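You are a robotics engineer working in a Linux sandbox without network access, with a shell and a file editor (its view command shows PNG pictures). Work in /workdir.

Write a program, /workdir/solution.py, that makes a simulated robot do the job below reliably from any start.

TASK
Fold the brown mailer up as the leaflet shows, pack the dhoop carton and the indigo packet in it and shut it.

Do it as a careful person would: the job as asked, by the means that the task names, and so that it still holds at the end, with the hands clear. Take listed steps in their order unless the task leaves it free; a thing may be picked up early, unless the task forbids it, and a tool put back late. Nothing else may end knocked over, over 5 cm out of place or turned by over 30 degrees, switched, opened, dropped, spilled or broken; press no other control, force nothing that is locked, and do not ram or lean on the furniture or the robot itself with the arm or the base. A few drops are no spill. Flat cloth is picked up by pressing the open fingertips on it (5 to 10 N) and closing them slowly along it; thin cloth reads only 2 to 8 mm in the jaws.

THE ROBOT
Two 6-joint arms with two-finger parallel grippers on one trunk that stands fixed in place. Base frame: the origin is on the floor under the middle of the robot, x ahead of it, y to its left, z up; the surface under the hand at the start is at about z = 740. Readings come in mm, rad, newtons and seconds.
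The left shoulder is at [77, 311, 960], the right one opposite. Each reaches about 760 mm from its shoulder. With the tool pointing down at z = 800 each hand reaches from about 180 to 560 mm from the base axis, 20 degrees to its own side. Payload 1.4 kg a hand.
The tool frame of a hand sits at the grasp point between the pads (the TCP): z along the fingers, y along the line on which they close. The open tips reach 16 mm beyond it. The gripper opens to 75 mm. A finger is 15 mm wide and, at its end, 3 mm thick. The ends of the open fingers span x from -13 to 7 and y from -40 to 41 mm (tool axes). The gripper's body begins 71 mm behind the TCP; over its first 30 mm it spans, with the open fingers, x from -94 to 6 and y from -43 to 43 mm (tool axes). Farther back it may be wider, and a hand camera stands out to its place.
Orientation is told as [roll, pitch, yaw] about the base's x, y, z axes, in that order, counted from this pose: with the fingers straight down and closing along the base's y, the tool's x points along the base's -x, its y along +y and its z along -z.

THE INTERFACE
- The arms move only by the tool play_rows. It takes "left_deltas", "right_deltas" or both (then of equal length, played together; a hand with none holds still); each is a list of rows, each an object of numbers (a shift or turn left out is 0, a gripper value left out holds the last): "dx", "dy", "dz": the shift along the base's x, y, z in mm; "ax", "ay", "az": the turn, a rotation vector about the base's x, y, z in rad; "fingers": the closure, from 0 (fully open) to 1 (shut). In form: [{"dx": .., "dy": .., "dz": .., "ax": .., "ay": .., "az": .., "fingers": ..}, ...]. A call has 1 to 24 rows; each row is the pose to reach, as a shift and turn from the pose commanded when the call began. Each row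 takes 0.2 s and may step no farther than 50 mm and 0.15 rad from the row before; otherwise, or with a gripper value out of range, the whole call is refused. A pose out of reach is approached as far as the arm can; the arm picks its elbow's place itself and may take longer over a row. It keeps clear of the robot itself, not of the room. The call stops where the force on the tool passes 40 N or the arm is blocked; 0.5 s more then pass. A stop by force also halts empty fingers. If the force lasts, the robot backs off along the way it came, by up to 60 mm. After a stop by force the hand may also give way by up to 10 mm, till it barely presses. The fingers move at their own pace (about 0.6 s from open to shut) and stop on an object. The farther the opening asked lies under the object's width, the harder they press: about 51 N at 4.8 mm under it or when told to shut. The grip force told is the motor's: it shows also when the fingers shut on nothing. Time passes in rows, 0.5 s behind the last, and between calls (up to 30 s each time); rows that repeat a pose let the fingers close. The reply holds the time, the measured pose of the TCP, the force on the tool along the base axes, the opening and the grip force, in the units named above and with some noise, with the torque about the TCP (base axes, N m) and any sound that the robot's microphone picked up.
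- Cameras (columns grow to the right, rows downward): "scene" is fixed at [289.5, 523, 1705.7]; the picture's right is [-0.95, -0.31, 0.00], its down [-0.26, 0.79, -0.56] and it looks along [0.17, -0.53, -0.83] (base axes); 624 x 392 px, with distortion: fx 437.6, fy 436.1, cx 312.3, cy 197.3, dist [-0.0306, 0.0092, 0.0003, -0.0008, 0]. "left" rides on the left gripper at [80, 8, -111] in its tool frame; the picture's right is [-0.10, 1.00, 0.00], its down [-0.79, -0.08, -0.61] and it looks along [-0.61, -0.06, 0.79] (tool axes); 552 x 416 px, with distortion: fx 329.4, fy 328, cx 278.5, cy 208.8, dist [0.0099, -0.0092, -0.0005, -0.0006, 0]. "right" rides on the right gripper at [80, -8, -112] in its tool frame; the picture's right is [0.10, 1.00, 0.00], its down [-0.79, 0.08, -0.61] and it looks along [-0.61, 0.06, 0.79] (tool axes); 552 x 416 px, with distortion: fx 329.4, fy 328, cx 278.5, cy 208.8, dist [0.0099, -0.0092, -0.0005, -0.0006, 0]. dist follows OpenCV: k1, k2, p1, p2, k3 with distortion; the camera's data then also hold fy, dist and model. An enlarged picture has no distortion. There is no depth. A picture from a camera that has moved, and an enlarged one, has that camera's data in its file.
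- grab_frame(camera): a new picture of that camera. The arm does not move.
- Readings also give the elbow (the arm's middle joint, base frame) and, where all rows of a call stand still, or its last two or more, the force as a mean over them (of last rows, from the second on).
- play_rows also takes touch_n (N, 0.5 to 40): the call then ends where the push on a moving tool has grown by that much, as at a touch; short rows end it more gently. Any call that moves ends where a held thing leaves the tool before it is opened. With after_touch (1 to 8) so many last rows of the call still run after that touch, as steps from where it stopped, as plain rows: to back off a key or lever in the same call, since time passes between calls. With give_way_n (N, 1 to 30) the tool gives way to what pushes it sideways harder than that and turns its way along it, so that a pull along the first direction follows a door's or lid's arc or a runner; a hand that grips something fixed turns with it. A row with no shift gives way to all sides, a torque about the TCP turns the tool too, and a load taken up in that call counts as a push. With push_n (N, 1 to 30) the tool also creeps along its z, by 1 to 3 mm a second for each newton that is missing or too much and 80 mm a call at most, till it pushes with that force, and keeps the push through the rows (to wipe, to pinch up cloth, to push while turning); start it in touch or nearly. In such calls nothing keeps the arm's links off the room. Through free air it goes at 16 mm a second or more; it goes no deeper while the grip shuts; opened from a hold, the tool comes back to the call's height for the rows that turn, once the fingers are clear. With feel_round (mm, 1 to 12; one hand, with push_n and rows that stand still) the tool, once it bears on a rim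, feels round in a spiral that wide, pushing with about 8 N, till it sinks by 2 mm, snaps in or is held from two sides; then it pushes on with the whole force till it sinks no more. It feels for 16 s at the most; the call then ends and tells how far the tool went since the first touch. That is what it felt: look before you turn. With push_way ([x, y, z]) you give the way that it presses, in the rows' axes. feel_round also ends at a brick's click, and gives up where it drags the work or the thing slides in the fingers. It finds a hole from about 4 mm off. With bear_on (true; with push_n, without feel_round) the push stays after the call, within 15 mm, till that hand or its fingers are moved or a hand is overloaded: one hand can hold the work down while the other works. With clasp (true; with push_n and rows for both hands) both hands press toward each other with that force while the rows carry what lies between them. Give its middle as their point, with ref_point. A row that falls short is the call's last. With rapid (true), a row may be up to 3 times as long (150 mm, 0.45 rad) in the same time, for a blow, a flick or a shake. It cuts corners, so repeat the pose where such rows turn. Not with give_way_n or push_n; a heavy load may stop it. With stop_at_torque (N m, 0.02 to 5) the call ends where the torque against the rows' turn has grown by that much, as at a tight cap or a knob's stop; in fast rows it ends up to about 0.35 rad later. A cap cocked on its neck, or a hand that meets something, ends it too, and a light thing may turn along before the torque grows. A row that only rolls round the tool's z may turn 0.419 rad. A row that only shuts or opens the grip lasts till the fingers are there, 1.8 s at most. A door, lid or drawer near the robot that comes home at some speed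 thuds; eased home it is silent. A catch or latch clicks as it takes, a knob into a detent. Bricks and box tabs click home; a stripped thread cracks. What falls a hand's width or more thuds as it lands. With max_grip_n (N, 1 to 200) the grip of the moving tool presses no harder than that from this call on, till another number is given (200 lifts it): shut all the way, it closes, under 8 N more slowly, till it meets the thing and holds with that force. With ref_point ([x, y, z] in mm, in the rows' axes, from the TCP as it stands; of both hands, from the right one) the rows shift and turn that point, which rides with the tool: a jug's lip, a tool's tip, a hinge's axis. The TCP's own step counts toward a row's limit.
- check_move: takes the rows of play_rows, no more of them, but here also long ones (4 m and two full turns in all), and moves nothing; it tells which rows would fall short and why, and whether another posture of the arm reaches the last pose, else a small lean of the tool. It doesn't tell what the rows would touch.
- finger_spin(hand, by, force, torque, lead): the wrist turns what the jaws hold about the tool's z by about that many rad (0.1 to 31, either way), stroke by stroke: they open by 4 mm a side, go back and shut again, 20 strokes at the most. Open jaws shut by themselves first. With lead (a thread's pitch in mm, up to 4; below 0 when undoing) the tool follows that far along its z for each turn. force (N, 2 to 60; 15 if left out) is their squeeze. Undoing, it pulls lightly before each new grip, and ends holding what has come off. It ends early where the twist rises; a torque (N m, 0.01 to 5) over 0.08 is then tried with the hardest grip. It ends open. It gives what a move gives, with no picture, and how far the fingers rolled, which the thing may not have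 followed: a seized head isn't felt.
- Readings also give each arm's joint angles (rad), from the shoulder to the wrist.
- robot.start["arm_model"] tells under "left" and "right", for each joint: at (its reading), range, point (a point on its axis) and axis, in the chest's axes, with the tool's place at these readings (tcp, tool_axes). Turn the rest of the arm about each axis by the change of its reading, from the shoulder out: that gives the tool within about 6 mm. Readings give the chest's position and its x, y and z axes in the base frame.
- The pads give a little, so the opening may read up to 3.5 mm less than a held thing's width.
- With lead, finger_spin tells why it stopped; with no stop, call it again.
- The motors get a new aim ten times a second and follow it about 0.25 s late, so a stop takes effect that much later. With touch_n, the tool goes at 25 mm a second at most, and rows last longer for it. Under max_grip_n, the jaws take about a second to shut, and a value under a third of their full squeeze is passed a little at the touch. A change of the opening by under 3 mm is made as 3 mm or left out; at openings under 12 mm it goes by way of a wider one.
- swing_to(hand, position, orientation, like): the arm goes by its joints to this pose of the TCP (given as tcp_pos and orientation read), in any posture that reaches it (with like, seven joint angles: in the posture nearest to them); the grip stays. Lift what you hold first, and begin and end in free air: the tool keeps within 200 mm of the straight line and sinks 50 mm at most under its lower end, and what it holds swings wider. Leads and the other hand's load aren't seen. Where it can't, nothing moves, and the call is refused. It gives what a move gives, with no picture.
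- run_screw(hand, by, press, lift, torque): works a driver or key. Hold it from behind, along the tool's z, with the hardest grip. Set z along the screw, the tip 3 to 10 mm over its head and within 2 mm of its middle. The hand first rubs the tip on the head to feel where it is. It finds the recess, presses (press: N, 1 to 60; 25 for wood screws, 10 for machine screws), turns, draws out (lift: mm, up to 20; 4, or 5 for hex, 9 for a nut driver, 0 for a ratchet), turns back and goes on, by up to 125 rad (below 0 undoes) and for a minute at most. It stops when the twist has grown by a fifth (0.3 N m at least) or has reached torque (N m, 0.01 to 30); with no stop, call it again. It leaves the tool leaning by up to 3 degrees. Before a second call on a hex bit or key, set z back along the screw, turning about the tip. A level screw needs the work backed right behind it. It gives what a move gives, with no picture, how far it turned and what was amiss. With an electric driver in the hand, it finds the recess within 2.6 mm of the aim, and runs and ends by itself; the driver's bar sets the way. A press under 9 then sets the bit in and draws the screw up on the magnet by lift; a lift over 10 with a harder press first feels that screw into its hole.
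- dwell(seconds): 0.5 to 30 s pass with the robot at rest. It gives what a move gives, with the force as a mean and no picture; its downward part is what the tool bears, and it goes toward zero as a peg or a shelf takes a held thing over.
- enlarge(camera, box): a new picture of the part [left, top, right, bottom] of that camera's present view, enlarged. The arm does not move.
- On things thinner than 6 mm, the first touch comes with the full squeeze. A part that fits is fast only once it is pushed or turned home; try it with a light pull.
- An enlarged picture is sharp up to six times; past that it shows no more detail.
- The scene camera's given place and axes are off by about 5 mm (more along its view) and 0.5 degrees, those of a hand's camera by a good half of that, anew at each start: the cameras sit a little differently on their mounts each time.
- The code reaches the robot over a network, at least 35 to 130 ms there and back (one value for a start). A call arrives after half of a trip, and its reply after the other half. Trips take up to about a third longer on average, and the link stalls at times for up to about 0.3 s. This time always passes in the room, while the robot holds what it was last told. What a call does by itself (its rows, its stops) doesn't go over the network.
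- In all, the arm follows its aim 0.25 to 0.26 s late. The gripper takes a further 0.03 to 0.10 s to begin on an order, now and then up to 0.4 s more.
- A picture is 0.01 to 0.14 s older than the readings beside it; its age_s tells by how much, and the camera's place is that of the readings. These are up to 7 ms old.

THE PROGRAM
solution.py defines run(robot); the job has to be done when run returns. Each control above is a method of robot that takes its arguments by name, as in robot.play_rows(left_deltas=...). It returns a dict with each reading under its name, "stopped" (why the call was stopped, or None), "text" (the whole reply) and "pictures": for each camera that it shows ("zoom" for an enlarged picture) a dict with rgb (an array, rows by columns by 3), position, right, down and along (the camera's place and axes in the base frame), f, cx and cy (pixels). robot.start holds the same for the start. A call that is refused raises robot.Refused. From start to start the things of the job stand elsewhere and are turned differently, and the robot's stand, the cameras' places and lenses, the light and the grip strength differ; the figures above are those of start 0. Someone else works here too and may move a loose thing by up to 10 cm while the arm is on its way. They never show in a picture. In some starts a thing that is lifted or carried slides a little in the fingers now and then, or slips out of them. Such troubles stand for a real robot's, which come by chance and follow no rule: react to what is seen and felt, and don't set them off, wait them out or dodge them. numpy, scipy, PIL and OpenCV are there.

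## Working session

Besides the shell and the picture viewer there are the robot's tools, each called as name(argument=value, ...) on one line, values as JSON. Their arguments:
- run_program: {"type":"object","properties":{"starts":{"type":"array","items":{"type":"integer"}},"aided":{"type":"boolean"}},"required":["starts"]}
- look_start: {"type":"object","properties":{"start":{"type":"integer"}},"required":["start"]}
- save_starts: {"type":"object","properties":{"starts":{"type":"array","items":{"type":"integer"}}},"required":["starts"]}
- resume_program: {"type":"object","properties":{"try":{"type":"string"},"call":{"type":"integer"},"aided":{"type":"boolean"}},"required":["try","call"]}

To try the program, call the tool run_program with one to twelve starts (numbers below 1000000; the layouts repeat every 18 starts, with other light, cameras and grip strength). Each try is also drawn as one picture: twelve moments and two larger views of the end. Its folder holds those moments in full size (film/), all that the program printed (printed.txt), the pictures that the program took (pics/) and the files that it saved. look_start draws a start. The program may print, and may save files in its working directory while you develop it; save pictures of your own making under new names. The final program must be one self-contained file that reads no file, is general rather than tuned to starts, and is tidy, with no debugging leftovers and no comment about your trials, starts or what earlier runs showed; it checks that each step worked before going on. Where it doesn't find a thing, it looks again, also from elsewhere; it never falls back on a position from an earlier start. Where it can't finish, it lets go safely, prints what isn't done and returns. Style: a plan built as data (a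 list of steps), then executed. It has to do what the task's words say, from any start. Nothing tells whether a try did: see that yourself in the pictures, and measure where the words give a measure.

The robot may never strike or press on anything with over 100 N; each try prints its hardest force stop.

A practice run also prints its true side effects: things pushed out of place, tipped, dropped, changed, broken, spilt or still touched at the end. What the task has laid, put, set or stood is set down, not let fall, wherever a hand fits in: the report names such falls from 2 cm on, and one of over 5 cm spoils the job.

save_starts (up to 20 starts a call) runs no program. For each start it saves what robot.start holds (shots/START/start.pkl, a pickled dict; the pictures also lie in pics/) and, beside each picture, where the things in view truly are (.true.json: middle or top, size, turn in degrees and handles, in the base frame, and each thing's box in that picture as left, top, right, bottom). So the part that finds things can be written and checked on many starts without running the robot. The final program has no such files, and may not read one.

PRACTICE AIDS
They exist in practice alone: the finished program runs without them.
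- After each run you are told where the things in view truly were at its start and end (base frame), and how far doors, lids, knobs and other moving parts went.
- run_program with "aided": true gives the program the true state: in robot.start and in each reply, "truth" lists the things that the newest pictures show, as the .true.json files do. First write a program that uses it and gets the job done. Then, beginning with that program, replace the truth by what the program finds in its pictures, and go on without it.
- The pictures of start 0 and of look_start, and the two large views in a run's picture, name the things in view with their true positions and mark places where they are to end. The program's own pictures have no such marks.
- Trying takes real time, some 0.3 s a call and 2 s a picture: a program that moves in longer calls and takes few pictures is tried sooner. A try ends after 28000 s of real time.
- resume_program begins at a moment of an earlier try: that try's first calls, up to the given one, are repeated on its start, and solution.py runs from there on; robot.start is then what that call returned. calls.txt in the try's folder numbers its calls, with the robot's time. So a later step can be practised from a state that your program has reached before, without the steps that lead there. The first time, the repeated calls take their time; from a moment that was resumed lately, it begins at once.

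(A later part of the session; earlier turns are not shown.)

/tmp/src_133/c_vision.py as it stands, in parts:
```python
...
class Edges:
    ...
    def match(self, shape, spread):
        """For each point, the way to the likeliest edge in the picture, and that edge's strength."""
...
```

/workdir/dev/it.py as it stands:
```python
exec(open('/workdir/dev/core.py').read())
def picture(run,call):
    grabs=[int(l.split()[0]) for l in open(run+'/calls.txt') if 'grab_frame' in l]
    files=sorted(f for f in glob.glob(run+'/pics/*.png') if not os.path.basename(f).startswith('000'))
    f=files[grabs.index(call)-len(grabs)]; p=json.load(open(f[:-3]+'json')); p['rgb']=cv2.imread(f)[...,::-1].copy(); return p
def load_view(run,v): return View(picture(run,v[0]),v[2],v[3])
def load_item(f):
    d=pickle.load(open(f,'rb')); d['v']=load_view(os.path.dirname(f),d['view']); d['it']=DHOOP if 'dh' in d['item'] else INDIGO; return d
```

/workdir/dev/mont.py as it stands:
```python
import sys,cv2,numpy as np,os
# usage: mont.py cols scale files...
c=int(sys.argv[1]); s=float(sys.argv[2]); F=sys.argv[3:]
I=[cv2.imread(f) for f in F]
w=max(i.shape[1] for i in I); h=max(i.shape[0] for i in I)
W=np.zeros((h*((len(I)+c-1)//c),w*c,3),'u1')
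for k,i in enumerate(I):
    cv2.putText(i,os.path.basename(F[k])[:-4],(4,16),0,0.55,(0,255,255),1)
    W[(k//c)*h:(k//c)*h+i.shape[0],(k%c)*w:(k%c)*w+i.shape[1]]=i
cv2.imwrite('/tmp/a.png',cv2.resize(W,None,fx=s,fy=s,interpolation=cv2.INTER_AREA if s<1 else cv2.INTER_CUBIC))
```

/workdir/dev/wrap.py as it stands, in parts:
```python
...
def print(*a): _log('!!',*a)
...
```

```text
truly, at the end (base frame, mm): brown mailer middle [441.0, 11.0, 741.0], turned -85.0 degrees; brown mailer right wall top middle [450.0, -79.0, 807.0], turned to 89.0 degrees (shut 90.0, open 0.0); brown mailer left wall top middle [433.0, 101.0, 807.0], turned to 88.9 degrees (shut 90.0, open 0.0); brown mailer right lid wing middle [450.0, -69.0, 780.0], turned to 93.9 degrees (shut 90.0, open 0.0); brown mailer left lid wing middle [435.0, 90.0, 780.0], turned to 98.3 degrees (shut 90.0, open 0.0); brown mailer lid middle [442.0, 11.0, 804.0], turned to 91.3 degrees (shut 90.0, open 0.0); brown mailer right front ear middle [418.0, -81.0, 773.0], turned to 89.5 degrees (shut 90.0, open 0.0); brown mailer right inner wall middle [449.0, -75.0, 775.0], turned to 90.4 degrees (shut 90.0, open 0.0); brown mailer right outer wall middle [450.0, -82.0, 774.0], turned to 89.6 degrees (shut 90.0, open 0.0); brown mailer left outer wall middle [433.0, 104.0, 774.0], turned to 89.6 degrees (shut 90.0, open 0.0); brown mailer left inner wall middle [433.0, 97.0, 775.0], turned to 90.4 degrees (shut 90.0, open 0.0); brown mailer left front ear middle [401.0, 98.0, 773.0], turned to 89.5 degrees (shut 90.0, open 0.0); brown mailer front wall middle [385.0, 6.0, 774.0], turned to 89.2 degrees (shut 90.0, open 0.0); brown mailer tuck flap middle [388.0, 6.0, 773.0], turned to 88.3 degrees (shut 90.0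, open 0.0); brown mailer back wall middle [497.0, 16.0, 774.0], turned to 91.1 degrees (shut 90.0, open 0.0); mailer leaflet middle [780.0, 82.0, 873.0], turned -85.0 degrees
truly, parts that move: brown mailer right front ear turns from 90 (shut) to 0 (open) degrees: -0 at the start, -6.5 to 145.4 on the way, 89.5 at the end; brown mailer right wall top turns from 90 (shut) to 0 (open) degrees: 0 at the start, -0.1 to 96.8 on the way, 89 at the end; brown mailer right outer wall turns from 90 (shut) to 0 (open) degrees: -0 at the start, -5.1 to 90.4 on the way, 89.6 at the end; brown mailer right inner wall turns from 90 (shut) to 0 (open) degrees: 0 at the start, 0 to 108 on the way, 90.4 at the end; brown mailer left front ear turns from 90 (shut) to 0 (open) degrees: -0 at the start, -6.5 to 144.7 on the way, 89.5 at the end; brown mailer front wall turns from 90 (shut) to 0 (open) degrees: 0 at the start, -1.3 to 139.3 on the way, 89.2 at the end; brown mailer left outer wall turns from 90 (shut) to 0 (open) degrees: -0 at the start, -5.1 to 90.4 on the way, 89.6 at the end; brown mailer left wall top turns from 90 (shut) to 0 (open) degrees: 0 at the start, -0.6 to 95.7 on the way, 88.9 at the end

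start 258: the program ran to its end; ended at 846 s after 424 calls; force stops 0; side effects: none; picture: runs/151_start258/film.png
truly, at the start (base frame, mm): brown mailer middle [378.0, -69.0, 741.0], turned -117.0 degrees; dhoop carton middle [303.0, 172.0, 749.0], turned 167.0 degrees; brown mailer inside top [381.0, -71.0, 743.0], turned -117.0 degrees; indigo packet middle [615.0, -457.0, 751.0], turned -168.0 degrees; brown mailer front wall middle [298.0, -29.0, 741.0], turned to 0.0 degrees (shut 90.0, open 0.0); brown mailer left front ear middle [351.0, 73.0, 741.0], turned to -0.0 degrees (shut 90.0, open 0.0); brown mailer right front ear middle [248.0, -133.0, 741.0], turned to -0.0 degrees (shut 90.0, open 0.0); brown mailer left outer wall middle [434.0, 44.0, 741.0], turned to -0.0 degrees (shut 90.0, open 0.0); brown mailer left wall top middle [450.0, 76.0, 741.0], turned to 0.0 degrees (shut 90.0, open 0.0); brown mailer right outer wall middle [322.0, -182.0, 741.0], turned to -0.0 degrees (shut 90.0, open 0.0); brown mailer left inner wall middle [466.0, 107.0, 741.0], turned to 0.0 degrees (shut 90.0, open 0.0); brown mailer back wall middle [458.0, -109.0, 741.0], turned to -0.0 degrees (shut 90.0, open 0.0); brown mailer left back ear middle [508.0, -5.0, 741.0], turned to 0.0 degrees (shut 90.0, open 0.0); brown mailer right wall top middle [306.0, -214.0, 741.0], turned to 0.0 degrees (shut 90.0, open 0.0); brown mailer right inner wall middle [290.0, -245.0, 741.0], turned to 0.0 degrees (shut 90.0, open 0.0); brown mailer right back ear middle [405.0, -211.0, 741.0], turned to 0.0 degrees (shut 90.0, open 0.0)
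truly, at the end (base frame, mm): brown mailer middle [441.0, -28.0, 741.0], turned -92.0 degrees; brown mailer right wall top middle [438.0, -118.0, 807.0], turned to 89.3 degrees (shut 90.0, open 0.0); brown mailer left wall top middle [445.0, 62.0, 807.0], turned to 86.2 degrees (shut 90.0, open 0.0); brown mailer right lid wing middle [439.0, -109.0, 780.0], turned to 93.8 degrees (shut 90.0, open 0.0); brown mailer left lid wing middle [446.0, 51.0, 780.0], turned to 97.1 degrees (shut 90.0, open 0.0); brown mailer lid middle [442.0, -28.0, 804.0], turned to 91.3 degrees (shut 90.0, open 0.0); brown mailer right inner wall middle [438.0, -115.0, 775.0], turned to 90.0 degrees (shut 90.0, open 0.0); brown mailer right outer wall middle [437.0, -122.0, 774.0], turned to 89.6 degrees (shut 90.0, open 0.0); brown mailer right front ear middle [406.0, -117.0, 773.0], turned to 89.5 degrees (shut 90.0, open 0.0); brown mailer left front ear middle [414.0, 63.0, 773.0], turned to 89.5 degrees (shut 90.0, open 0.0); brown mailer left inner wall middle [445.0, 58.0, 775.0], turned to 93.2 degrees (shut 90.0, open 0.0); brown mailer left outer wall middle [445.0, 65.0, 774.0], turned to 89.6 degrees (shut 90.0, open 0.0); brown mailer front wall middle [385.0, -26.0, 774.0], turned to 89.3 degrees (shut 90.0, open 0.0); brown mailer tuck flap middle [388.0, -26.0, 773.0], turned to 88.3 degrees (shut 90.0, open 0.0); brown mailer back wall middle [497.0, -31.0, 774.0], turned to 91.1 degrees (shut 90.0, open 0.0); mailer leaflet middle [781.0, -21.0, 873.0], turned -94.0 degrees
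truly, parts that move: brown mailer front wall turns from 90 (shut) to 0 (open) degrees: 0 at the start, -0.9 to 139.3 on the way, 89.3 at the end; brown mailer left front ear turns from 90 (shut) to 0 (open) degrees: -0 at the start, -6.6 to 144.2 on the way, 89.5 at the end; brown mailer right front ear turns from 90 (shut) to 0 (open) degrees: -0 at the start, -6.6 to 145.2 on the way, 89.5 at the end; brown mailer left outer wall turns from 90 (shut) to 0 (open) degrees: -0 at the start, -5 to 90.4 on the way, 89.6 at the end; brown mailer left wall top turns from 90 (shut) to 0 (open) degrees: 0 at the start, 0 to 91.5 on the way, 86.2 at the end; brown mailer right outer wall turns from 90 (shut) to 0 (open) degrees: -0 at the start, -5 to 90.5 on the way, 89.6 at the end; brown mailer left inner wall turns from 90 (shut) to 0 (open) degrees: 0 at the start, 0 to 108.3 on the way, 93.2 at the end; brown mailer back wall turns from 90 (shut) to 0 (open) degrees: -0 at the start, -0.1 to 143.3 on the way, 91.1 at the end

start 259: the program ran to its end; ended at 802 s after 408 calls; force stops 0; side effects: none; picture: runs/151_start259/film.png
truly, at the start (base frame, mm): brown mailer middle [373.0, -28.0, 741.0], turned -92.0 degrees; dhoop carton middle [501.0, 294.0, 749.0], turned 176.0 degrees; brown mailer inside top [377.0, -28.0, 743.0], turned -92.0 degrees; indigo packet middle [449.0, -332.0, 751.0], turned 78.0 degrees; brown mailer right wall top middle [368.0, -190.0, 741.0], turned to 0.0 degrees (shut 90.0, open 0.0); brown mailer right outer wall middle [369.0, -154.0, 741.0], turned to -0.0 degrees (shut 90.0, open 0.0); brown mailer left front ear middle [289.0, 90.0, 741.0], turned to -0.0 degrees (shut 90.0, open 0.0);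 brown mailer right inner wall middle [366.0, -225.0, 741.0], turned to 0.0 degrees (shut 90.0, open 0.0); brown mailer left wall top middle [378.0, 134.0, 741.0], turned to 0.0 degrees (shut 90.0, open 0.0); brown mailer left outer wall middle [377.0, 98.0, 741.0], turned to -0.0 degrees (shut 90.0, open 0.0); brown mailer right front ear middle [281.0, -140.0, 741.0], turned to -0.0 degrees (shut 90.0, open 0.0); brown mailer left inner wall middle [379.0, 169.0, 741.0], turned to 0.0 degrees (shut 90.0, open 0.0); brown mailer right back ear middle [457.0, -146.0, 741.0], turned to 0.0 degrees (shut 90.0, open 0.0); brown mailer front wall middle [284.0, -25.0, 741.0], turned to 0.0 degrees (shut 90.0, open 0.0); brown mailer left back ear middle [464.0, 84.0, 741.0], turned to 0.0 degrees (shut 90.0, open 0.0); brown mailer back wall middle [462.0, -31.0, 741.0], turned to -0.0 degrees (shut 90.0, open 0.0)
truly, at the end (base frame, mm): brown mailer middle [447.0, 9.0, 741.0], turned -89.0 degrees; brown mailer right wall top middle [448.0, -81.0, 807.0], turned to 89.3 degrees (shut 90.0, open 0.0); brown mailer left wall top middle [445.0, 100.0, 807.0], turned to 87.5 degrees (shut 90.0, open 0.0); brown mailer right lid wing middle [449.0, -71.0, 780.0], turned to 94.2 degrees (shut 90.0, open 0.0); brown mailer left lid wing middle [446.0, 88.0, 780.0], turned to 97.7 degrees (shut 90.0, open 0.0); brown mailer right front ear middle [416.0, -81.0, 773.0], turned to 89.5 degrees (shut 90.0, open 0.0); brown mailer lid middle [447.0, 9.0, 804.0], turned to 91.3 degrees (shut 90.0, open 0.0); brown mailer right inner wall middle [448.0, -77.0, 775.0], turned to 90.0 degrees (shut 90.0, open 0.0); brown mailer right outer wall middle [448.0, -84.0, 774.0], turned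 to 89.6 degrees (shut 90.0, open 0.0); brown mailer left inner wall middle [445.0, 96.0, 775.0], turned to 91.8 degrees (shut 90.0, open 0.0); brown mailer left outer wall middle [445.0, 103.0, 774.0], turned to 89.6 degrees (shut 90.0, open 0.0); brown mailer left front ear middle [413.0, 99.0, 773.0], turned to 89.5 degrees (shut 90.0, open 0.0); brown mailer front wall middle [390.0, 8.0, 774.0], turned to 89.2 degrees (shut 90.0, open 0.0); brown mailer tuck flap middle [393.0, 8.0, 773.0], turned to 88.4 degrees (shut 90.0, open 0.0); brown mailer back wall middle [503.0, 10.0, 774.0], turned to 91.2 degrees (shut 90.0, open 0.0); mailer leaflet middle [771.0, 61.0, 873.0], turned -92.0 degrees
truly, parts that move: brown mailer right wall top turns from 90 (shut) to 0 (open) degrees: 0 at the start, -0.1 to 90.6 on the way, 89.3 at the end; brown mailer right outer wall turns from 90 (shut) to 0 (open) degrees: -0 at the start, -4.9 to 90.5 on the way, 89.6 at the end; brown mailer left front ear turns from 90 (shut) to 0 (open) degrees: -0 at the start, -6.1 to 144.6 on the way, 89.5 at the end; brown mailer right inner wall turns from 90 (shut) to 0 (open) degrees: 0 at the start, 0 to 109.4 on the way, 90 at the end; brown mailer left wall top turns from 90 (shut) to 0 (open) degrees: 0 at the start, -0.5 to 89.8 on the way, 87.5 at the end; brown mailer left outer wall turns from 90 (shut) to 0 (open) degrees: -0 at the start, -4.3 to 90.4 on the way, 89.6 at the end; brown mailer right front ear turns from 90 (shut) to 0 (open) degrees: -0 at the start, -6.1 to 145.3 on the way, 89.5 at the end; brown mailer left inner wall turns from 90 (shut) to 0 (open) degrees: 0 at the start, 0 to 108.4 on the way, 91.8 at the end

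start 260: the program ran to its end; ended at 764 s after 380 calls; force stops 0; side effects: none; picture: runs/151_start260/film.png
truly, at the start (base frame, mm): brown mailer middle [393.0, 162.0, 741.0], turned -66.0 degrees; dhoop carton middle [454.0, 437.0, 749.0], turned -128.0 degrees; brown mailer inside top [396.0, 163.0, 743.0], turned -66.0 degrees; indigo packet middle [619.0, -247.0, 751.0], turned -129.0 degrees; brown mailer right front ear middle [360.0, 21.0, 741.0], turned to -0.0 degrees (shut 90.0, open 0.0); brown mailer front wall middle [312.0, 125.0, 741.0], turned to 0.0 degrees (shut 90.0, open 0.0); brown mailer left front ear middle [265.0, 231.0, 741.0], turned to -0.0 degrees (shut 90.0, open 0.0); brown mailer left outer wall middle [341.0, 277.0, 741.0], turned to -0.0 degrees (shut 90.0, open 0.0); brown mailer right outer wall middle [444.0, 47.0, 741.0], turned to -0.0 degrees (shut 90.0, open 0.0); brown mailer left wall top middle [326.0, 309.0, 741.0], turned to 0.0 degrees (shut 90.0, open 0.0); brown mailer right wall top middle [459.0, 14.0, 741.0], turned to 0.0 degrees (shut 90.0, open 0.0); brown mailer left inner wall middle [312.0, 342.0, 741.0], turned to 0.0 degrees (shut 90.0, open 0.0); brown mailer right inner wall middle [473.0, -18.0, 741.0], turned to 0.0 degrees (shut 90.0, open 0.0); brown mailer left back ear middle [425.0, 303.0, 741.0], turned to 0.0 degrees (shut 90.0, open 0.0); brown mailer back wall middle [474.0, 198.0, 741.0], turned to -0.0 degrees (shut 90.0, open 0.0); brown mailer right back ear middle [520.0, 93.0, 741.0], turned to 0.0 degrees (shut 90.0, open 0.0)
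truly, at the end (base frame, mm): brown mailer middle [435.0, -3.0, 741.0], turned -88.0 degrees; brown mailer left wall top middle [433.0, 87.0, 807.0], turned to 88.4 degrees (shut 90.0, open 0.0); brown mailer right wall top middle [438.0, -93.0, 807.0], turned to 88.7 degrees (shut 90.0, open 0.0); brown mailer left lid wing middle [434.0, 76.0, 780.0], turned to 97.3 degrees (shut 90.0, open 0.0); brown mailer right lid wing middle [439.0, -83.0, 780.0], turned to 94.4 degrees (shut 90.0, open 0.0); brown mailer left inner wall middle [433.0, 83.0, 775.0], turned to 91.0 degrees (shut 90.0, open 0.0); brown mailer left outer wall middle [433.0, 91.0, 774.0], turned to 89.6 degrees (shut 90.0, open 0.0); brown mailer left front ear middle [401.0, 86.0, 773.0], turned to 89.5 degrees (shut 90.0, open 0.0); brown mailer lid middle [436.0, -3.0, 804.0], turned to 91.3 degrees (shut 90.0, open 0.0); brown mailer right front ear middle [406.0, -94.0, 773.0], turned to 89.5 degrees (shut 90.0, open 0.0); brown mailer right inner wall middle [438.0, -89.0, 775.0], turned to 90.7 degrees (shut 90.0, open 0.0); brown mailer right outer wall middle [438.0, -96.0, 774.0], turned to 89.6 degrees (shut 90.0, open 0.0); brown mailer front wall middle [379.0, -5.0, 774.0], turned to 89.2 degrees (shut 90.0, open 0.0); brown mailer tuck flap middle [382.0, -5.0, 773.0], turned to 88.3 degrees (shut 90.0, open 0.0); brown mailer back wall middle [491.0, -1.0, 774.0], turned to 91.1 degrees (shut 90.0, open 0.0); mailer leaflet middle [837.0, 177.0, 873.0], turned -92.0 degrees
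truly, parts that move: brown mailer right front ear turns from 90 (shut) to 0 (open) degrees: -0 at the start, -6.5 to 144.6 on the way, 89.5 at the end; brown mailer front wall turns from 90 (shut) to 0 (open) degrees: 0 at the start, -1.1 to 139.2 on the way, 89.2 at the end; brown mailer left front ear turns from 90 (shut) to 0 (open) degrees: -0 at the start, -6.5 to 144.8 on the way, 89.5 at the end; brown mailer left outer wall turns from 90 (shut) to 0 (open) degrees: -0 at the start, -5.4 to 90.5 on the way, 89.6 at the end; brown mailer right outer wall turns from 90 (shut) to 0 (open) degrees: -0 at the start, -5.3 to 90.4 on the way, 89.6 at the end; brown mailer left wall top turns from 90 (shut) to 0 (open) degrees: 0 at the start, -1.2 to 91.6 on the way, 88.4 at the end; brown mailer right wall top turns from 90 (shut) to 0 (open) degrees: 0 at the start, -0.5 to 90.1 on the way, 88.7 at the end; brown mailer left inner wall turns from 90 (shut) to 0 (open) degrees: 0 at the start, 0 to 106.5 on the way, 91 at the end

start 261: the program ran to its end; ended at 825 s after 433 calls; force stops 0; side effects: none; picture: runs/151_start261/film.png
truly, at the start (base frame, mm): brown mailer middle [350.0, 30.0, 741.0], turned -109.0 degrees; brown mailer inside top [354.0, 29.0, 743.0], turned -109.0 degrees; indigo packet middle [222.0, -254.0, 751.0], turned 40.0 degrees; brown mailer left outer wall middle [391.0, 149.0, 741.0], turned to -0.0 degrees (shut 90.0, open 0.0); brown mailer left wall top middle [403.0, 183.0, 741.0], turned to 0.0 degrees (shut 90.0, open 0.0); brown mailer left front ear middle [305.0, 168.0, 741.0], turned to -0.0 degrees (shut 90.0, open 0.0); brown mailer left inner wall middle [415.0, 216.0, 741.0],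 turned to 0.0 degrees (shut 90.0, open 0.0); brown mailer left back ear middle [470.0, 110.0, 741.0], turned to 0.0 degrees (shut 90.0, open 0.0); brown mailer front wall middle [266.0, 59.0, 741.0], turned to 0.0 degrees (shut 90.0, open 0.0); brown mailer right front ear middle [229.0, -50.0, 741.0], turned to -0.0 degrees (shut 90.0, open 0.0); brown mailer right outer wall middle [308.0, -89.0, 741.0], turned to -0.0 degrees (shut 90.0, open 0.0); brown mailer right wall top middle [297.0, -123.0, 741.0], turned to 0.0 degrees (shut 90.0, open 0.0); brown mailer right inner wall middle [285.0, -156.0, 741.0], turned to 0.0 degrees (shut 90.0, open 0.0); brown mailer back wall middle [434.0, 1.0, 741.0], turned to -0.0 degrees (shut 90.0, open 0.0); brown mailer right back ear middle [395.0, -107.0, 741.0], turned to 0.0 degrees (shut 90.0, open 0.0); brown mailer left lid wing middle [552.0, 72.0, 741.0], turned to 0.0 degrees (shut 90.0, open 0.0)
truly, at the end (base frame, mm): brown mailer middle [439.0, 2.0, 741.0], turned -91.0 degrees; brown mailer right wall top middle [438.0, -88.0, 807.0], turned to 89.3 degrees (shut 90.0, open 0.0); brown mailer left wall top middle [441.0, 92.0, 807.0], turned to 87.9 degrees (shut 90.0, open 0.0); brown mailer right lid wing middle [439.0, -79.0, 780.0], turned to 93.4 degrees (shut 90.0, open 0.0); brown mailer left lid wing middle [442.0, 81.0, 780.0], turned to 97.1 degrees (shut 90.0, open 0.0); brown mailer lid middle [440.0, 2.0, 804.0], turned to 91.3 degrees (shut 90.0, open 0.0); brown mailer left front ear middle [409.0, 93.0, 773.0], turned to 89.5 degrees (shut 90.0, open 0.0); brown mailer right front ear middle [406.0, -87.0, 773.0], turned to 89.5 degrees (shut 90.0, open 0.0); brown mailer left inner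 wall middle [441.0, 88.0, 775.0], turned to 91.5 degrees (shut 90.0, open 0.0); brown mailer right inner wall middle [438.0, -84.0, 775.0], turned to 90.1 degrees (shut 90.0, open 0.0); brown mailer right outer wall middle [438.0, -91.0, 774.0], turned to 89.6 degrees (shut 90.0, open 0.0); brown mailer left outer wall middle [441.0, 96.0, 774.0], turned to 89.6 degrees (shut 90.0, open 0.0); brown mailer front wall middle [382.0, 3.0, 774.0], turned to 89.2 degrees (shut 90.0, open 0.0); brown mailer tuck flap middle [385.0, 3.0, 773.0], turned to 88.4 degrees (shut 90.0, open 0.0); brown mailer back wall middle [495.0, 1.0, 774.0], turned to 91.2 degrees (shut 90.0, open 0.0); mailer leaflet middle [743.0, -83.0, 873.0], turned -89.0 degrees
truly, parts that move: brown mailer left outer wall turns from 90 (shut) to 0 (open) degrees: -0 at the start, -5.3 to 90.4 on the way, 89.6 at the end; brown mailer left wall top turns from 90 (shut) to 0 (open) degrees: 0 at the start, -0.8 to 96.7 on the way, 87.9 at the end; brown mailer left front ear turns from 90 (shut) to 0 (open) degrees: -0 at the start, -6.3 to 144.7 on the way, 89.5 at the end; brown mailer left inner wall turns from 90 (shut) to 0 (open) degrees: 0 at the start, 0 to 110.1 on the way, 91.5 at the end; brown mailer left back ear turns from 90 (shut) to 0 (open) degrees: 0 at the start, -14.9 to 144.9 on the way, 89.5 at the end; brown mailer front wall turns from 90 (shut) to 0 (open) degrees: 0 at the start, -1.3 to 139.1 on the way, 89.2 at the end; brown mailer right front ear turns from 90 (shut) to 0 (open) degrees: -0 at the start, -6.3 to 145.1 on the way, 89.5 at the end; brown mailer right outer wall turns from 90 (shut) to 0 (open) degrees: -0 at the start, -5.3 to 90.5 on the way, 89.6 at the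 end

start 262: the program ran to its end; ended at 801 s after 412 calls; force stops 0; side effects: none; picture: runs/151_start262/film.png
truly, at the start (base frame, mm): brown mailer middle [333.0, -95.0, 741.0], turned -120.0 degrees; dhoop carton middle [526.0, 168.0, 749.0], turned -130.0 degrees; brown mailer inside top [337.0, -97.0, 743.0], turned -120.0 degrees; indigo packet middle [453.0, -432.0, 751.0], turned 76.0 degrees; brown mailer right inner wall middle [235.0, -266.0, 741.0], turned to 0.0 degrees (shut 90.0, open 0.0); brown mailer right wall top middle [252.0, -236.0, 741.0], turned to 0.0 degrees (shut 90.0, open 0.0); brown mailer right back ear middle [352.0, -239.0, 741.0], turned to 0.0 degrees (shut 90.0, open 0.0); brown mailer right outer wall middle [270.0, -205.0, 741.0], turned to -0.0 degrees (shut 90.0, open 0.0); brown mailer right lid wing middle [433.0, -276.0, 741.0], turned to 0.0 degrees (shut 90.0, open 0.0); brown mailer left inner wall middle [432.0, 75.0, 741.0], turned to 0.0 degrees (shut 90.0, open 0.0); brown mailer left front ear middle [315.0, 48.0, 741.0], turned to -0.0 degrees (shut 90.0, open 0.0); brown mailer left wall top middle [414.0, 45.0, 741.0], turned to 0.0 degrees (shut 90.0, open 0.0); brown mailer right front ear middle [200.0, -151.0, 741.0], turned to -0.0 degrees (shut 90.0, open 0.0)
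truly, at the end (base frame, mm): brown mailer middle [452.0, -21.0, 741.0], turned -84.0 degrees; brown mailer left wall top middle [442.0, 69.0, 807.0], turned to 87.4 degrees (shut 90.0, open 0.0); brown mailer right wall top middle [462.0, -110.0, 807.0], turned to 89.5 degrees (shut 90.0, open 0.0); brown mailer right lid wing middle [462.0, -100.0, 780.0], turned to 94.6 degrees (shut 90.0, open 0.0); brown mailer left lid wing middle [444.0, 59.0, 780.0], turned to 96.1 degrees (shut 90.0, open 0.0); brown mailer lid middle [452.0, -20.0, 804.0], turned to 91.3 degrees (shut 90.0, open 0.0); brown mailer right front ear middle [430.0, -114.0, 773.0], turned to 89.5 degrees (shut 90.0, open 0.0); brown mailer right inner wall middle [461.0, -106.0, 775.0], turned to 89.8 degrees (shut 90.0, open 0.0); brown mailer left inner wall middle [442.0, 65.0, 775.0], turned to 92.0 degrees (shut 90.0, open 0.0); brown mailer left outer wall middle [442.0, 72.0, 774.0], turned to 89.6 degrees (shut 90.0, open 0.0); brown mailer right outer wall middle [462.0, -113.0, 774.0], turned to 89.6 degrees (shut 90.0, open 0.0); brown mailer left front ear middle [410.0, 66.0, 773.0], turned to 89.5 degrees (shut 90.0, open 0.0); brown mailer front wall middle [395.0, -27.0, 774.0], turned to 89.2 degrees (shut 90.0, open 0.0); brown mailer tuck flap middle [398.0, -26.0, 773.0], turned to 88.3 degrees (shut 90.0, open 0.0); brown mailer back wall middle [507.0, -14.0, 774.0], turned to 91.1 degrees (shut 90.0, open 0.0); mailer leaflet middle [772.0, -6.0, 873.0], turned -90.0 degrees
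truly, parts that move: brown mailer right inner wall turns from 90 (shut) to 0 (open) degrees: 0 at the start, 0 to 106.3 on the way, 89.8 at the end; brown mailer right wall top turns from 90 (shut) to 0 (open) degrees: 0 at the start, 0 to 98 on the way, 89.5 at the end; brown mailer right back ear turns from 90 (shut) to 0 (open) degrees: 0 at the start, -12.6 to 144.6 on the way, 89.5 at the end; brown mailer right outer wall turns from 90 (shut) to 0 (open) degrees: -0 at the start, -4.4 to 90.4 on the way, 89.6 at the end; brown mailer right lid wing turns from 90 (shut) to 0 (open) degrees: 0 at the start, -1.4 to 150.1 on the way, 94.6 at the end; brown mailer left inner wall turns from 90 (shut) to 0 (open) degrees: 0 at the start, 0 to 106.4 on the way, 92 at the end; brown mailer left front ear turns from 90 (shut) to 0 (open) degrees: -0 at the start, -6.5 to 144.7 on the way, 89.5 at the end; brown mailer left wall top turns from 90 (shut) to 0 (open) degrees: 0 at the start, -0.3 to 98 on the way, 87.4 at the end

start 263: the program ran to its end; ended at 828 s after 412 calls; force stops 0; side effects: none; picture: runs/151_start263/film.png
truly, at the start (base frame, mm): brown mailer middle [275.0, -99.0, 741.0], turned -75.0 degrees; dhoop carton middle [391.0, 204.0, 749.0], turned -109.0 degrees; brown mailer inside top [278.0, -98.0, 743.0], turned -75.0 degrees; indigo packet middle [533.0, -332.0, 751.0], turned 0.0 degrees; brown mailer right inner wall middle [327.0, -289.0, 741.0], turned to 0.0 degrees (shut 90.0, open 0.0); brown mailer right wall top middle [317.0, -255.0, 741.0], turned to 0.0 degrees (shut 90.0, open 0.0); brown mailer right outer wall middle [308.0, -221.0, 741.0], turned to -0.0 degrees (shut 90.0, open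 0.0); brown mailer right back ear middle [389.0, -187.0, 741.0], turned to 0.0 degrees (shut 90.0, open 0.0); brown mailer right front ear middle [220.0, -233.0, 741.0], turned to -0.0 degrees (shut 90.0, open 0.0); brown mailer right lid wing middle [473.0, -155.0, 741.0], turned to 0.0 degrees (shut 90.0, open 0.0); brown mailer back wall middle [361.0, -75.0, 741.0], turned to -0.0 degrees (shut 90.0, open 0.0); brown mailer front wall middle [189.0, -123.0, 741.0], turned to 0.0 degrees (shut 90.0, open 0.0); brown mailer lid middle [445.0, -52.0, 741.0], turned to -0.0 degrees (shut 90.0, open 0.0); brown mailer tuck flap middle [525.0, -30.0, 741.0], turned to -0.0 degrees (shut 90.0, open 0.0); brown mailer left back ear middle [329.0, 35.0, 741.0], turned to 0.0 degrees (shut 90.0, open 0.0); brown mailer left outer wall middle [241.0, 22.0, 741.0], turned to -0.0 degrees (shut 90.0, open 0.0)
truly, at the end (base frame, mm): brown mailer middle [443.0, -6.0, 741.0], turned -91.0 degrees; brown mailer right wall top middle [442.0, -96.0, 807.0], turned to 89.4 degrees (shut 90.0, open 0.0); brown mailer left wall top middle [444.0, 85.0, 807.0], turned to 86.4 degrees (shut 90.0, open 0.0); brown mailer right lid wing middle [444.0, -86.0, 780.0], turned to 93.2 degrees (shut 90.0, open 0.0); brown mailer left lid wing middle [445.0, 73.0, 780.0], turned to 97.0 degrees (shut 90.0, open 0.0); brown mailer lid middle [444.0, -6.0, 804.0], turned to 91.3 degrees (shut 90.0, open 0.0); brown mailer right inner wall middle [442.0, -92.0, 775.0], turned to 89.9 degrees (shut 90.0, open 0.0); brown mailer right outer wall middle [442.0, -99.0, 774.0], turned to 89.6 degrees (shut 90.0, open 0.0); brown mailer right front ear middle [411.0, -95.0, 773.0], turned to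 89.5 degrees (shut 90.0, open 0.0); brown mailer left inner wall middle [444.0, 81.0, 775.0], turned to 92.9 degrees (shut 90.0, open 0.0); brown mailer left outer wall middle [444.0, 88.0, 774.0], turned to 89.6 degrees (shut 90.0, open 0.0); brown mailer left front ear middle [412.0, 85.0, 773.0], turned to 89.5 degrees (shut 90.0, open 0.0); brown mailer front wall middle [386.0, -5.0, 774.0], turned to 89.2 degrees (shut 90.0, open 0.0); brown mailer tuck flap middle [389.0, -5.0, 773.0], turned to 88.3 degrees (shut 90.0, open 0.0); brown mailer back wall middle [499.0, -6.0, 774.0], turned to 91.1 degrees (shut 90.0, open 0.0); mailer leaflet middle [714.0, -17.0, 873.0], turned -82.0 degrees
truly, parts that move: brown mailer right inner wall turns from 90 (shut) to 0 (open) degrees: 0 at the start, 0 to 107.5 on the way, 89.9 at the end; brown mailer right wall top turns from 90 (shut) to 0 (open) degrees: 0 at the start, 0 to 98 on the way, 89.4 at the end; brown mailer right outer wall turns from 90 (shut) to 0 (open) degrees: -0 at the start, -5.4 to 90.5 on the way, 89.6 at the end; brown mailer right back ear turns from 90 (shut) to 0 (open) degrees: 0 at the start, -12.8 to 144.4 on the way, 89.5 at the end; brown mailer right front ear turns from 90 (shut) to 0 (open) degrees: -0 at the start, -5.8 to 145.4 on the way, 89.5 at the end; brown mailer right lid wing turns from 90 (shut) to 0 (open) degrees: 0 at the start, -2.2 to 147.4 on the way, 93.2 at the end; brown mailer back wall turns from 90 (shut) to 0 (open) degrees: -0 at the start, -0 to 143.6 on the way, 91.1 at the end; brown mailer front wall turns from 90 (shut) to 0 (open) degrees: 0 at the start, -1.6 to 138.8 on the way, 89.2 at the end
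```

```bash
cd /workdir; P=runs/151_start253/pics; cat runs/151_start2*/printed.txt | sort | uniq -c; ls $P | grep png | tail -36 | tr '\n' ' '; python3 dev/mont.py 4 0.72 $(ls $P/*.png | tail -28 | head -16)
```

```text
      1 Not done: shut the lid
      4 shut the lid: it did not work
338_left.png 340_left.png 350_right.png 358_left.png 359_right.png 361_left.png 363_right.png 366_right.png 373_left.png 382_left.png 383_right.png 386_left.png 388_left.png 389_right.png 396_right.png 413_right.png 426_right.png 433_right.png 447_left.png 448_right.png 455_left.png 456_right.png 458_left.png 459_right.png 469_right.png 477_right.png 491_left.png 492_right.png 499_left.png 500_right.png 511_left.png 512_right.png 518_left.png 519_right.png 531_left.png 532_right.png 
```

View /tmp/a.png

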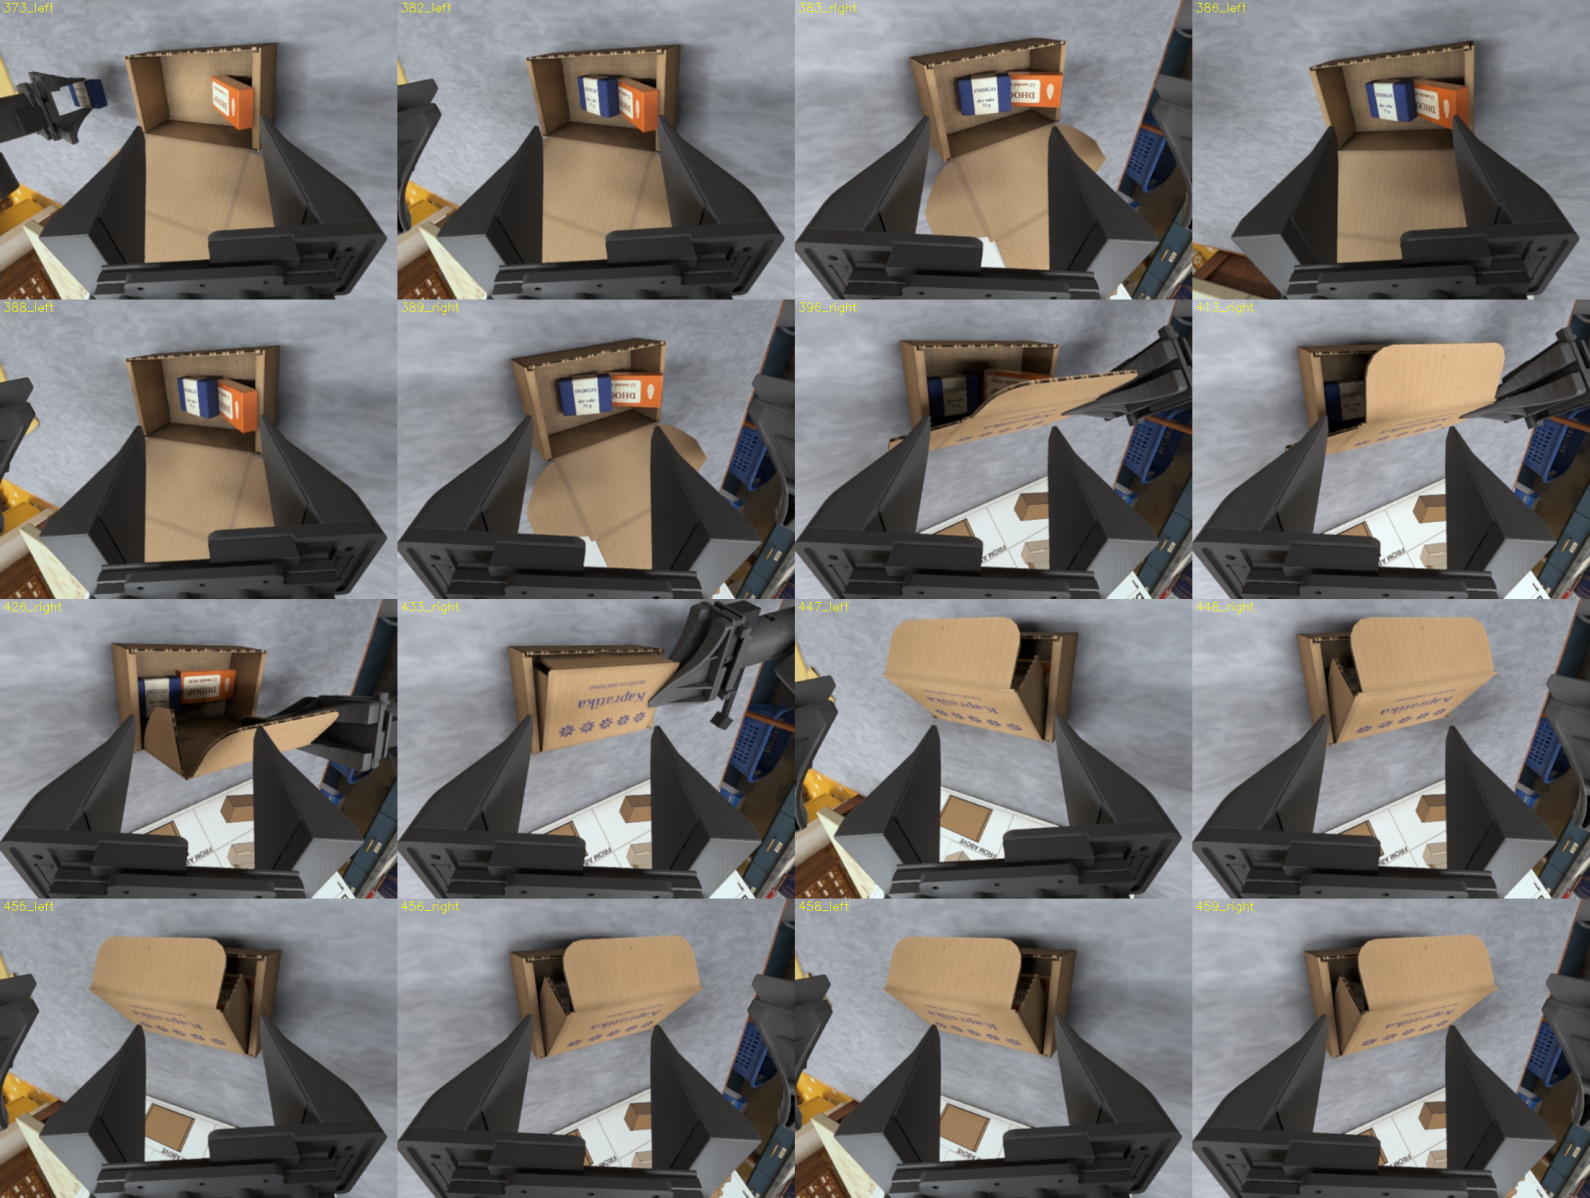

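```bash
cd /workdir; P=runs/151_start253/pics; python3 dev/mont.py 3 0.95 $P/338_left.png $P/340_left.png $P/350_right.png $P/358_left.png $P/359_right.png $P/361_left.png; grep -n "" runs/151_start253/calls.txt | sed -n 300,335p | cut -d: -f2 | tr '\n' ';'; for f in $P/338_left.json $P/340_left.json $P/350_right.json; do tr -d '\n ' < $f | cut -c1-150; echo; done
```

```text
300 601.7 s play_rows;301 602.9 s play_rows;302 607.5 s play_rows;303 608.6 s play_rows;304 614.0 s play_rows;305 615.0 s play_rows;306 615.0 s grab_frame;307 620.1 s play_rows;308 621.9 s play_rows;309 623.5 s play_rows;310 624.8 s play_rows;311 626.0 s play_rows;312 627.8 s play_rows;313 631.8 s play_rows;314 631.8 s grab_frame;315 631.9 s grab_frame;316 635.4 s play_rows;317 635.5 s grab_frame;318 638.5 s play_rows;319 638.6 s grab_frame;320 641.6 s play_rows;321 641.6 s grab_frame;322 642.7 s play_rows;323 644.4 s play_rows;324 645.6 s play_rows;325 649.8 s play_rows;326 651.0 s play_rows;327 655.9 s play_rows;328 656.0 s grab_frame;329 660.9 s play_rows;330 662.5 s play_rows;331 664.0 s play_rows;332 665.4 s play_rows;333 666.6 s play_rows;334 667.9 s play_rows;335 669.7 s play_rows;{"position":[342.5,354.6,1046.8],"right":[0.1478,0.9787,-0.1424],"down":[0.6836,0.0029,0.7298],"along":[0.7146,-0.2052,-0.6687],"f":329.4,"cx":278.5,"

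{"position":[515.4,145.4,963.6],"right":[-0.9922,0.1176,0.0404],"down":[0.102,0.5839,0.8054],"along":[0.0712,0.8033,-0.5913],"f":329.4,"cx":278.5,"cy"

{"position":[298.4,-154.4,1057.7],"right":[0.0117,0.8657,0.5005],"down":[0.8754,-0.2508,0.4133],"along":[0.4833,0.4333,-0.7607],"f":329.4,"cx":278.5,"
```

View /tmp/a.png

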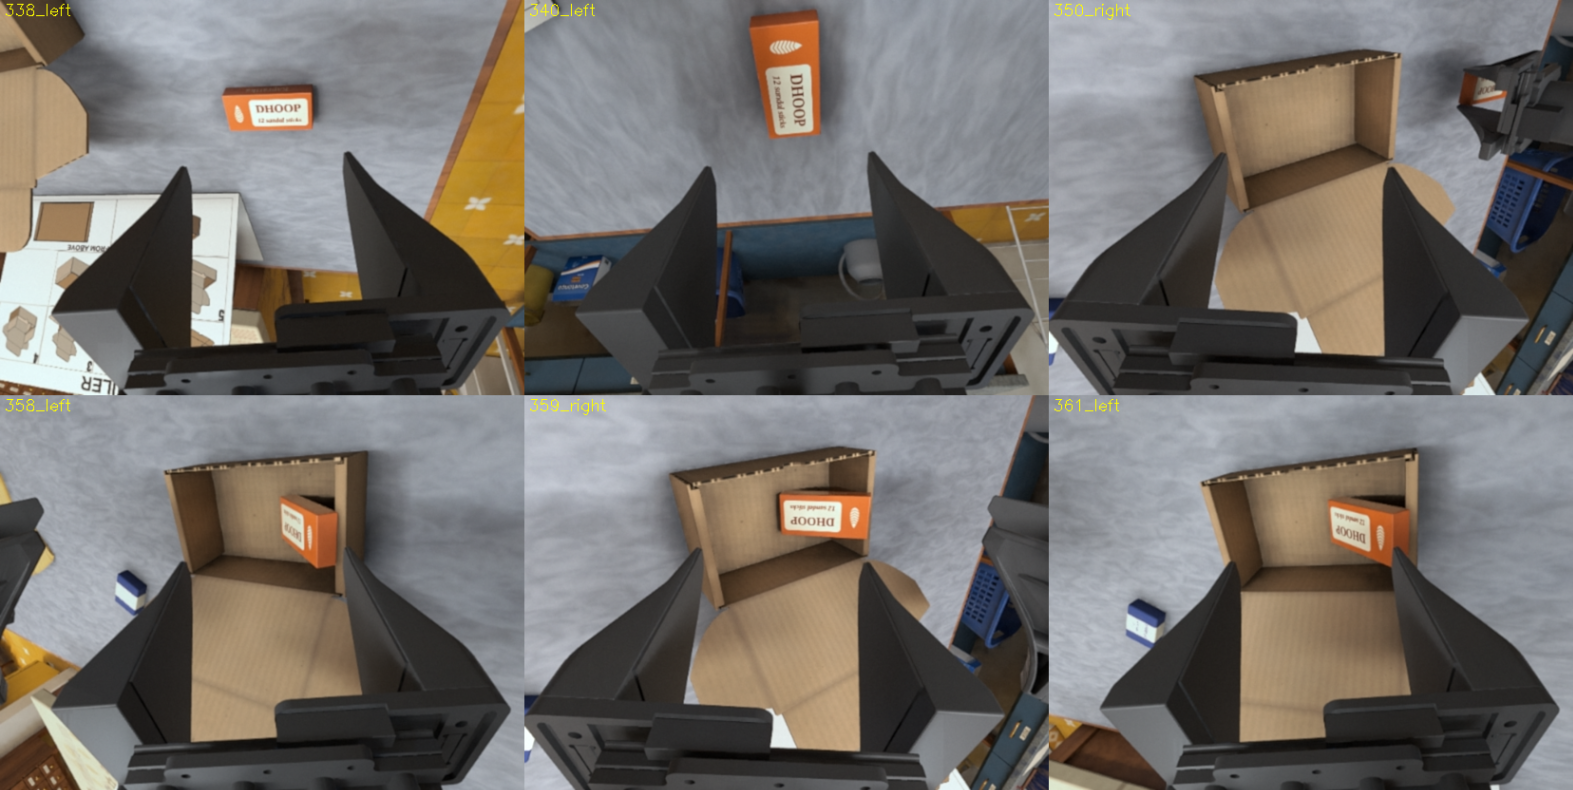

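```bash
cd /workdir; python3 - <<'EOF'
import glob,re,numpy as np
R={'dhoop':[],'indig':[]}
for f in sorted(glob.glob('runs/*/log.txt')):
    if f<'runs/103': continue
    for l in open(f):
        if m:=re.match(r' inside \d+ (\w+) ([\d.]+) true \[(.*?)\] y(\S+) t(\S+)',l):
            p=[float(x) for x in m[3].split()]
            if p[2]<70 and abs(p[1])<90: R[m[1]].append((*p,float(m[5]),f[5:17]))
for k,v in R.items():
    a=np.array([x[:4] for x in v]); print(k,len(a)); print(np.percentile(a,[0,5,50,95,100],axis=0).T)
    print([x for x in v if abs(x[0])>7 or abs(x[1])>9 or x[3]>3])
EOF
cat dev/dryitems.py; cat dev/itreg.py | head -30
```

```text
dhoop 77
[[-9.  -5.2 -2.   0.2  2. ]
 [-1.   0.   4.   7.2 10. ]
 [12.  12.  12.  12.  12. ]
 [ 0.   0.   0.   0.   0. ]]
[(-9.0, 7.0, 12.0, 0.0, '111_start57/'), (-3.0, 10.0, 12.0, 0.0, '143_start174')]
indig 77
[[-6. -5. -2.  2.  4.]
 [-9. -7. -3.  1.  2.]
 [25. 32. 32. 32. 32.]
 [ 0.  0.  0.  0. 31.]]
[(-5.0, -5.0, 25.0, 31.0, '118_start138')]
_pr=f.play_rows
def _p(**k):
    r=_pr(**k); j=f.job
    if j.room:
        P=np.array([j.box.point(n,*(np.array(a)+(np.array(b)-a)*t)) for n,p in G.PANELS.items() for a,b in zip(p.outline,p.outline[1:]+p.outline[:1]) for t in(0,.25,.5,.75)]); low.append(('B '+f.step,P[P[:,2]<764]))
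        for it,W in TRUE.items():
            if it.name in f.step or W[2,3]>741 or 'see that' in f.step: continue
            for st_,Q in low[seen[0]:]:
                if len(Q):
                    d=np.linalg.norm(np.maximum(np.abs(G.apply(np.linalg.inv(W),Q)[:,:2])-np.array(it.size[:2])/2,0),axis=1).min()
                    if d<14: f.note(('blank' if st_[0]=='B' else 'hand')+' near '+it.name[:5],d)
        seen[0]=len(low)
    return r
seen=[0]
f.play_rows=_p
TRUE={it:G.lying(*T[it.name]['centre'][:2],T[it.name]['yaw']) for it in (G.DHOOP,G.INDIGO)}
LEFT={0:420,6:340,10:340,11:340}.get(n,max(340,T['dhoop carton']['centre'][1]+60))
class _V:
    def project(s,P): return np.c_[P[:,0]/2,P[:,1]/2+400],None
def _bare(v):
    b=np.ones((800,500),'f4'); b[int(LEFT/2+400):]=0
    for it,P in TRUE.items(): G.cv2.fillConvexPoly(b,G.cv2.convexHull(_V().project(it.corners(P))[0].astype('i4')),0)
    return b
_pd=g['put_down']
def _put(job,place):
    item,side,grasp=job.load; out[(f.step,'',f'put {grasp} {place[:3,3].round()}')]=(0,'',0); TRUE[item]=place; _pd(job,place)
g['put_down']=_put; g['bare_table']=_bare; g['find_in_view']=lambda v,it,level:TRUE[it]; G.Eyes.view=lambda s,side:_V()
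exec(open('/workdir/dev/it.py').read())
import time
rows=[]; t0=time.time()
for f in sorted(glob.glob('runs/*/item*.pkl')):
    try: d=load_item(f)
    except Exception as e: continue
    t=d['truth']; it=d['it']; v=d['v']
    if not t or t.get('tilt',0)>3 or abs(t['centre'][2]-TABLE-it.size[2]/2)>3: whole=None
    else:
        P=lying(*t['centre'][:2],t['yaw']); px,dp=v.project(it.footprint(P)+it.size[2]*Z); H,W=v.hidden.shape
        ok=(px[:,0]>6)&(px[:,0]<W-6)&(px[:,1]>6)&(px[:,1]<H-6)&(dp>0)
        whole=ok.all() and not v.hidden[px[:,1].astype(int),px[:,0].astype(int)].any()
    G=find_in_view(v,it,t["centre"] if t else (450,0,0)); e=None
    if G is not None and t: e=(np.linalg.norm(G[:2,3]-t['centre'][:2]),abs((np.degrees(np.arctan2(G[1,0],G[0,0]))-t['yaw']+90)%180-90))
    rows.append((f,it.name[:5],whole,G is not None,e))
print(len(rows),'views %.1fs'%(time.time()-t0))
print('whole but missed',[(r[0][5:],r[1]) for r in rows if r[2] and not r[3]])
print('wrong',[(r[0][5:],r[1],r[2],np.round(r[4]).tolist() if r[4] else None) for r in rows if r[3] and (not r[4] or r[4][0]>(7 if r[0]>'runs/088' else 40) or r[4][1]>6)])
E=np.array([r[4] for r in rows if r[4] and r[2] and r[0]>'runs/088']); print(len(E),np.percentile(E,(50,90,99),axis=0).round(1).tolist())
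```

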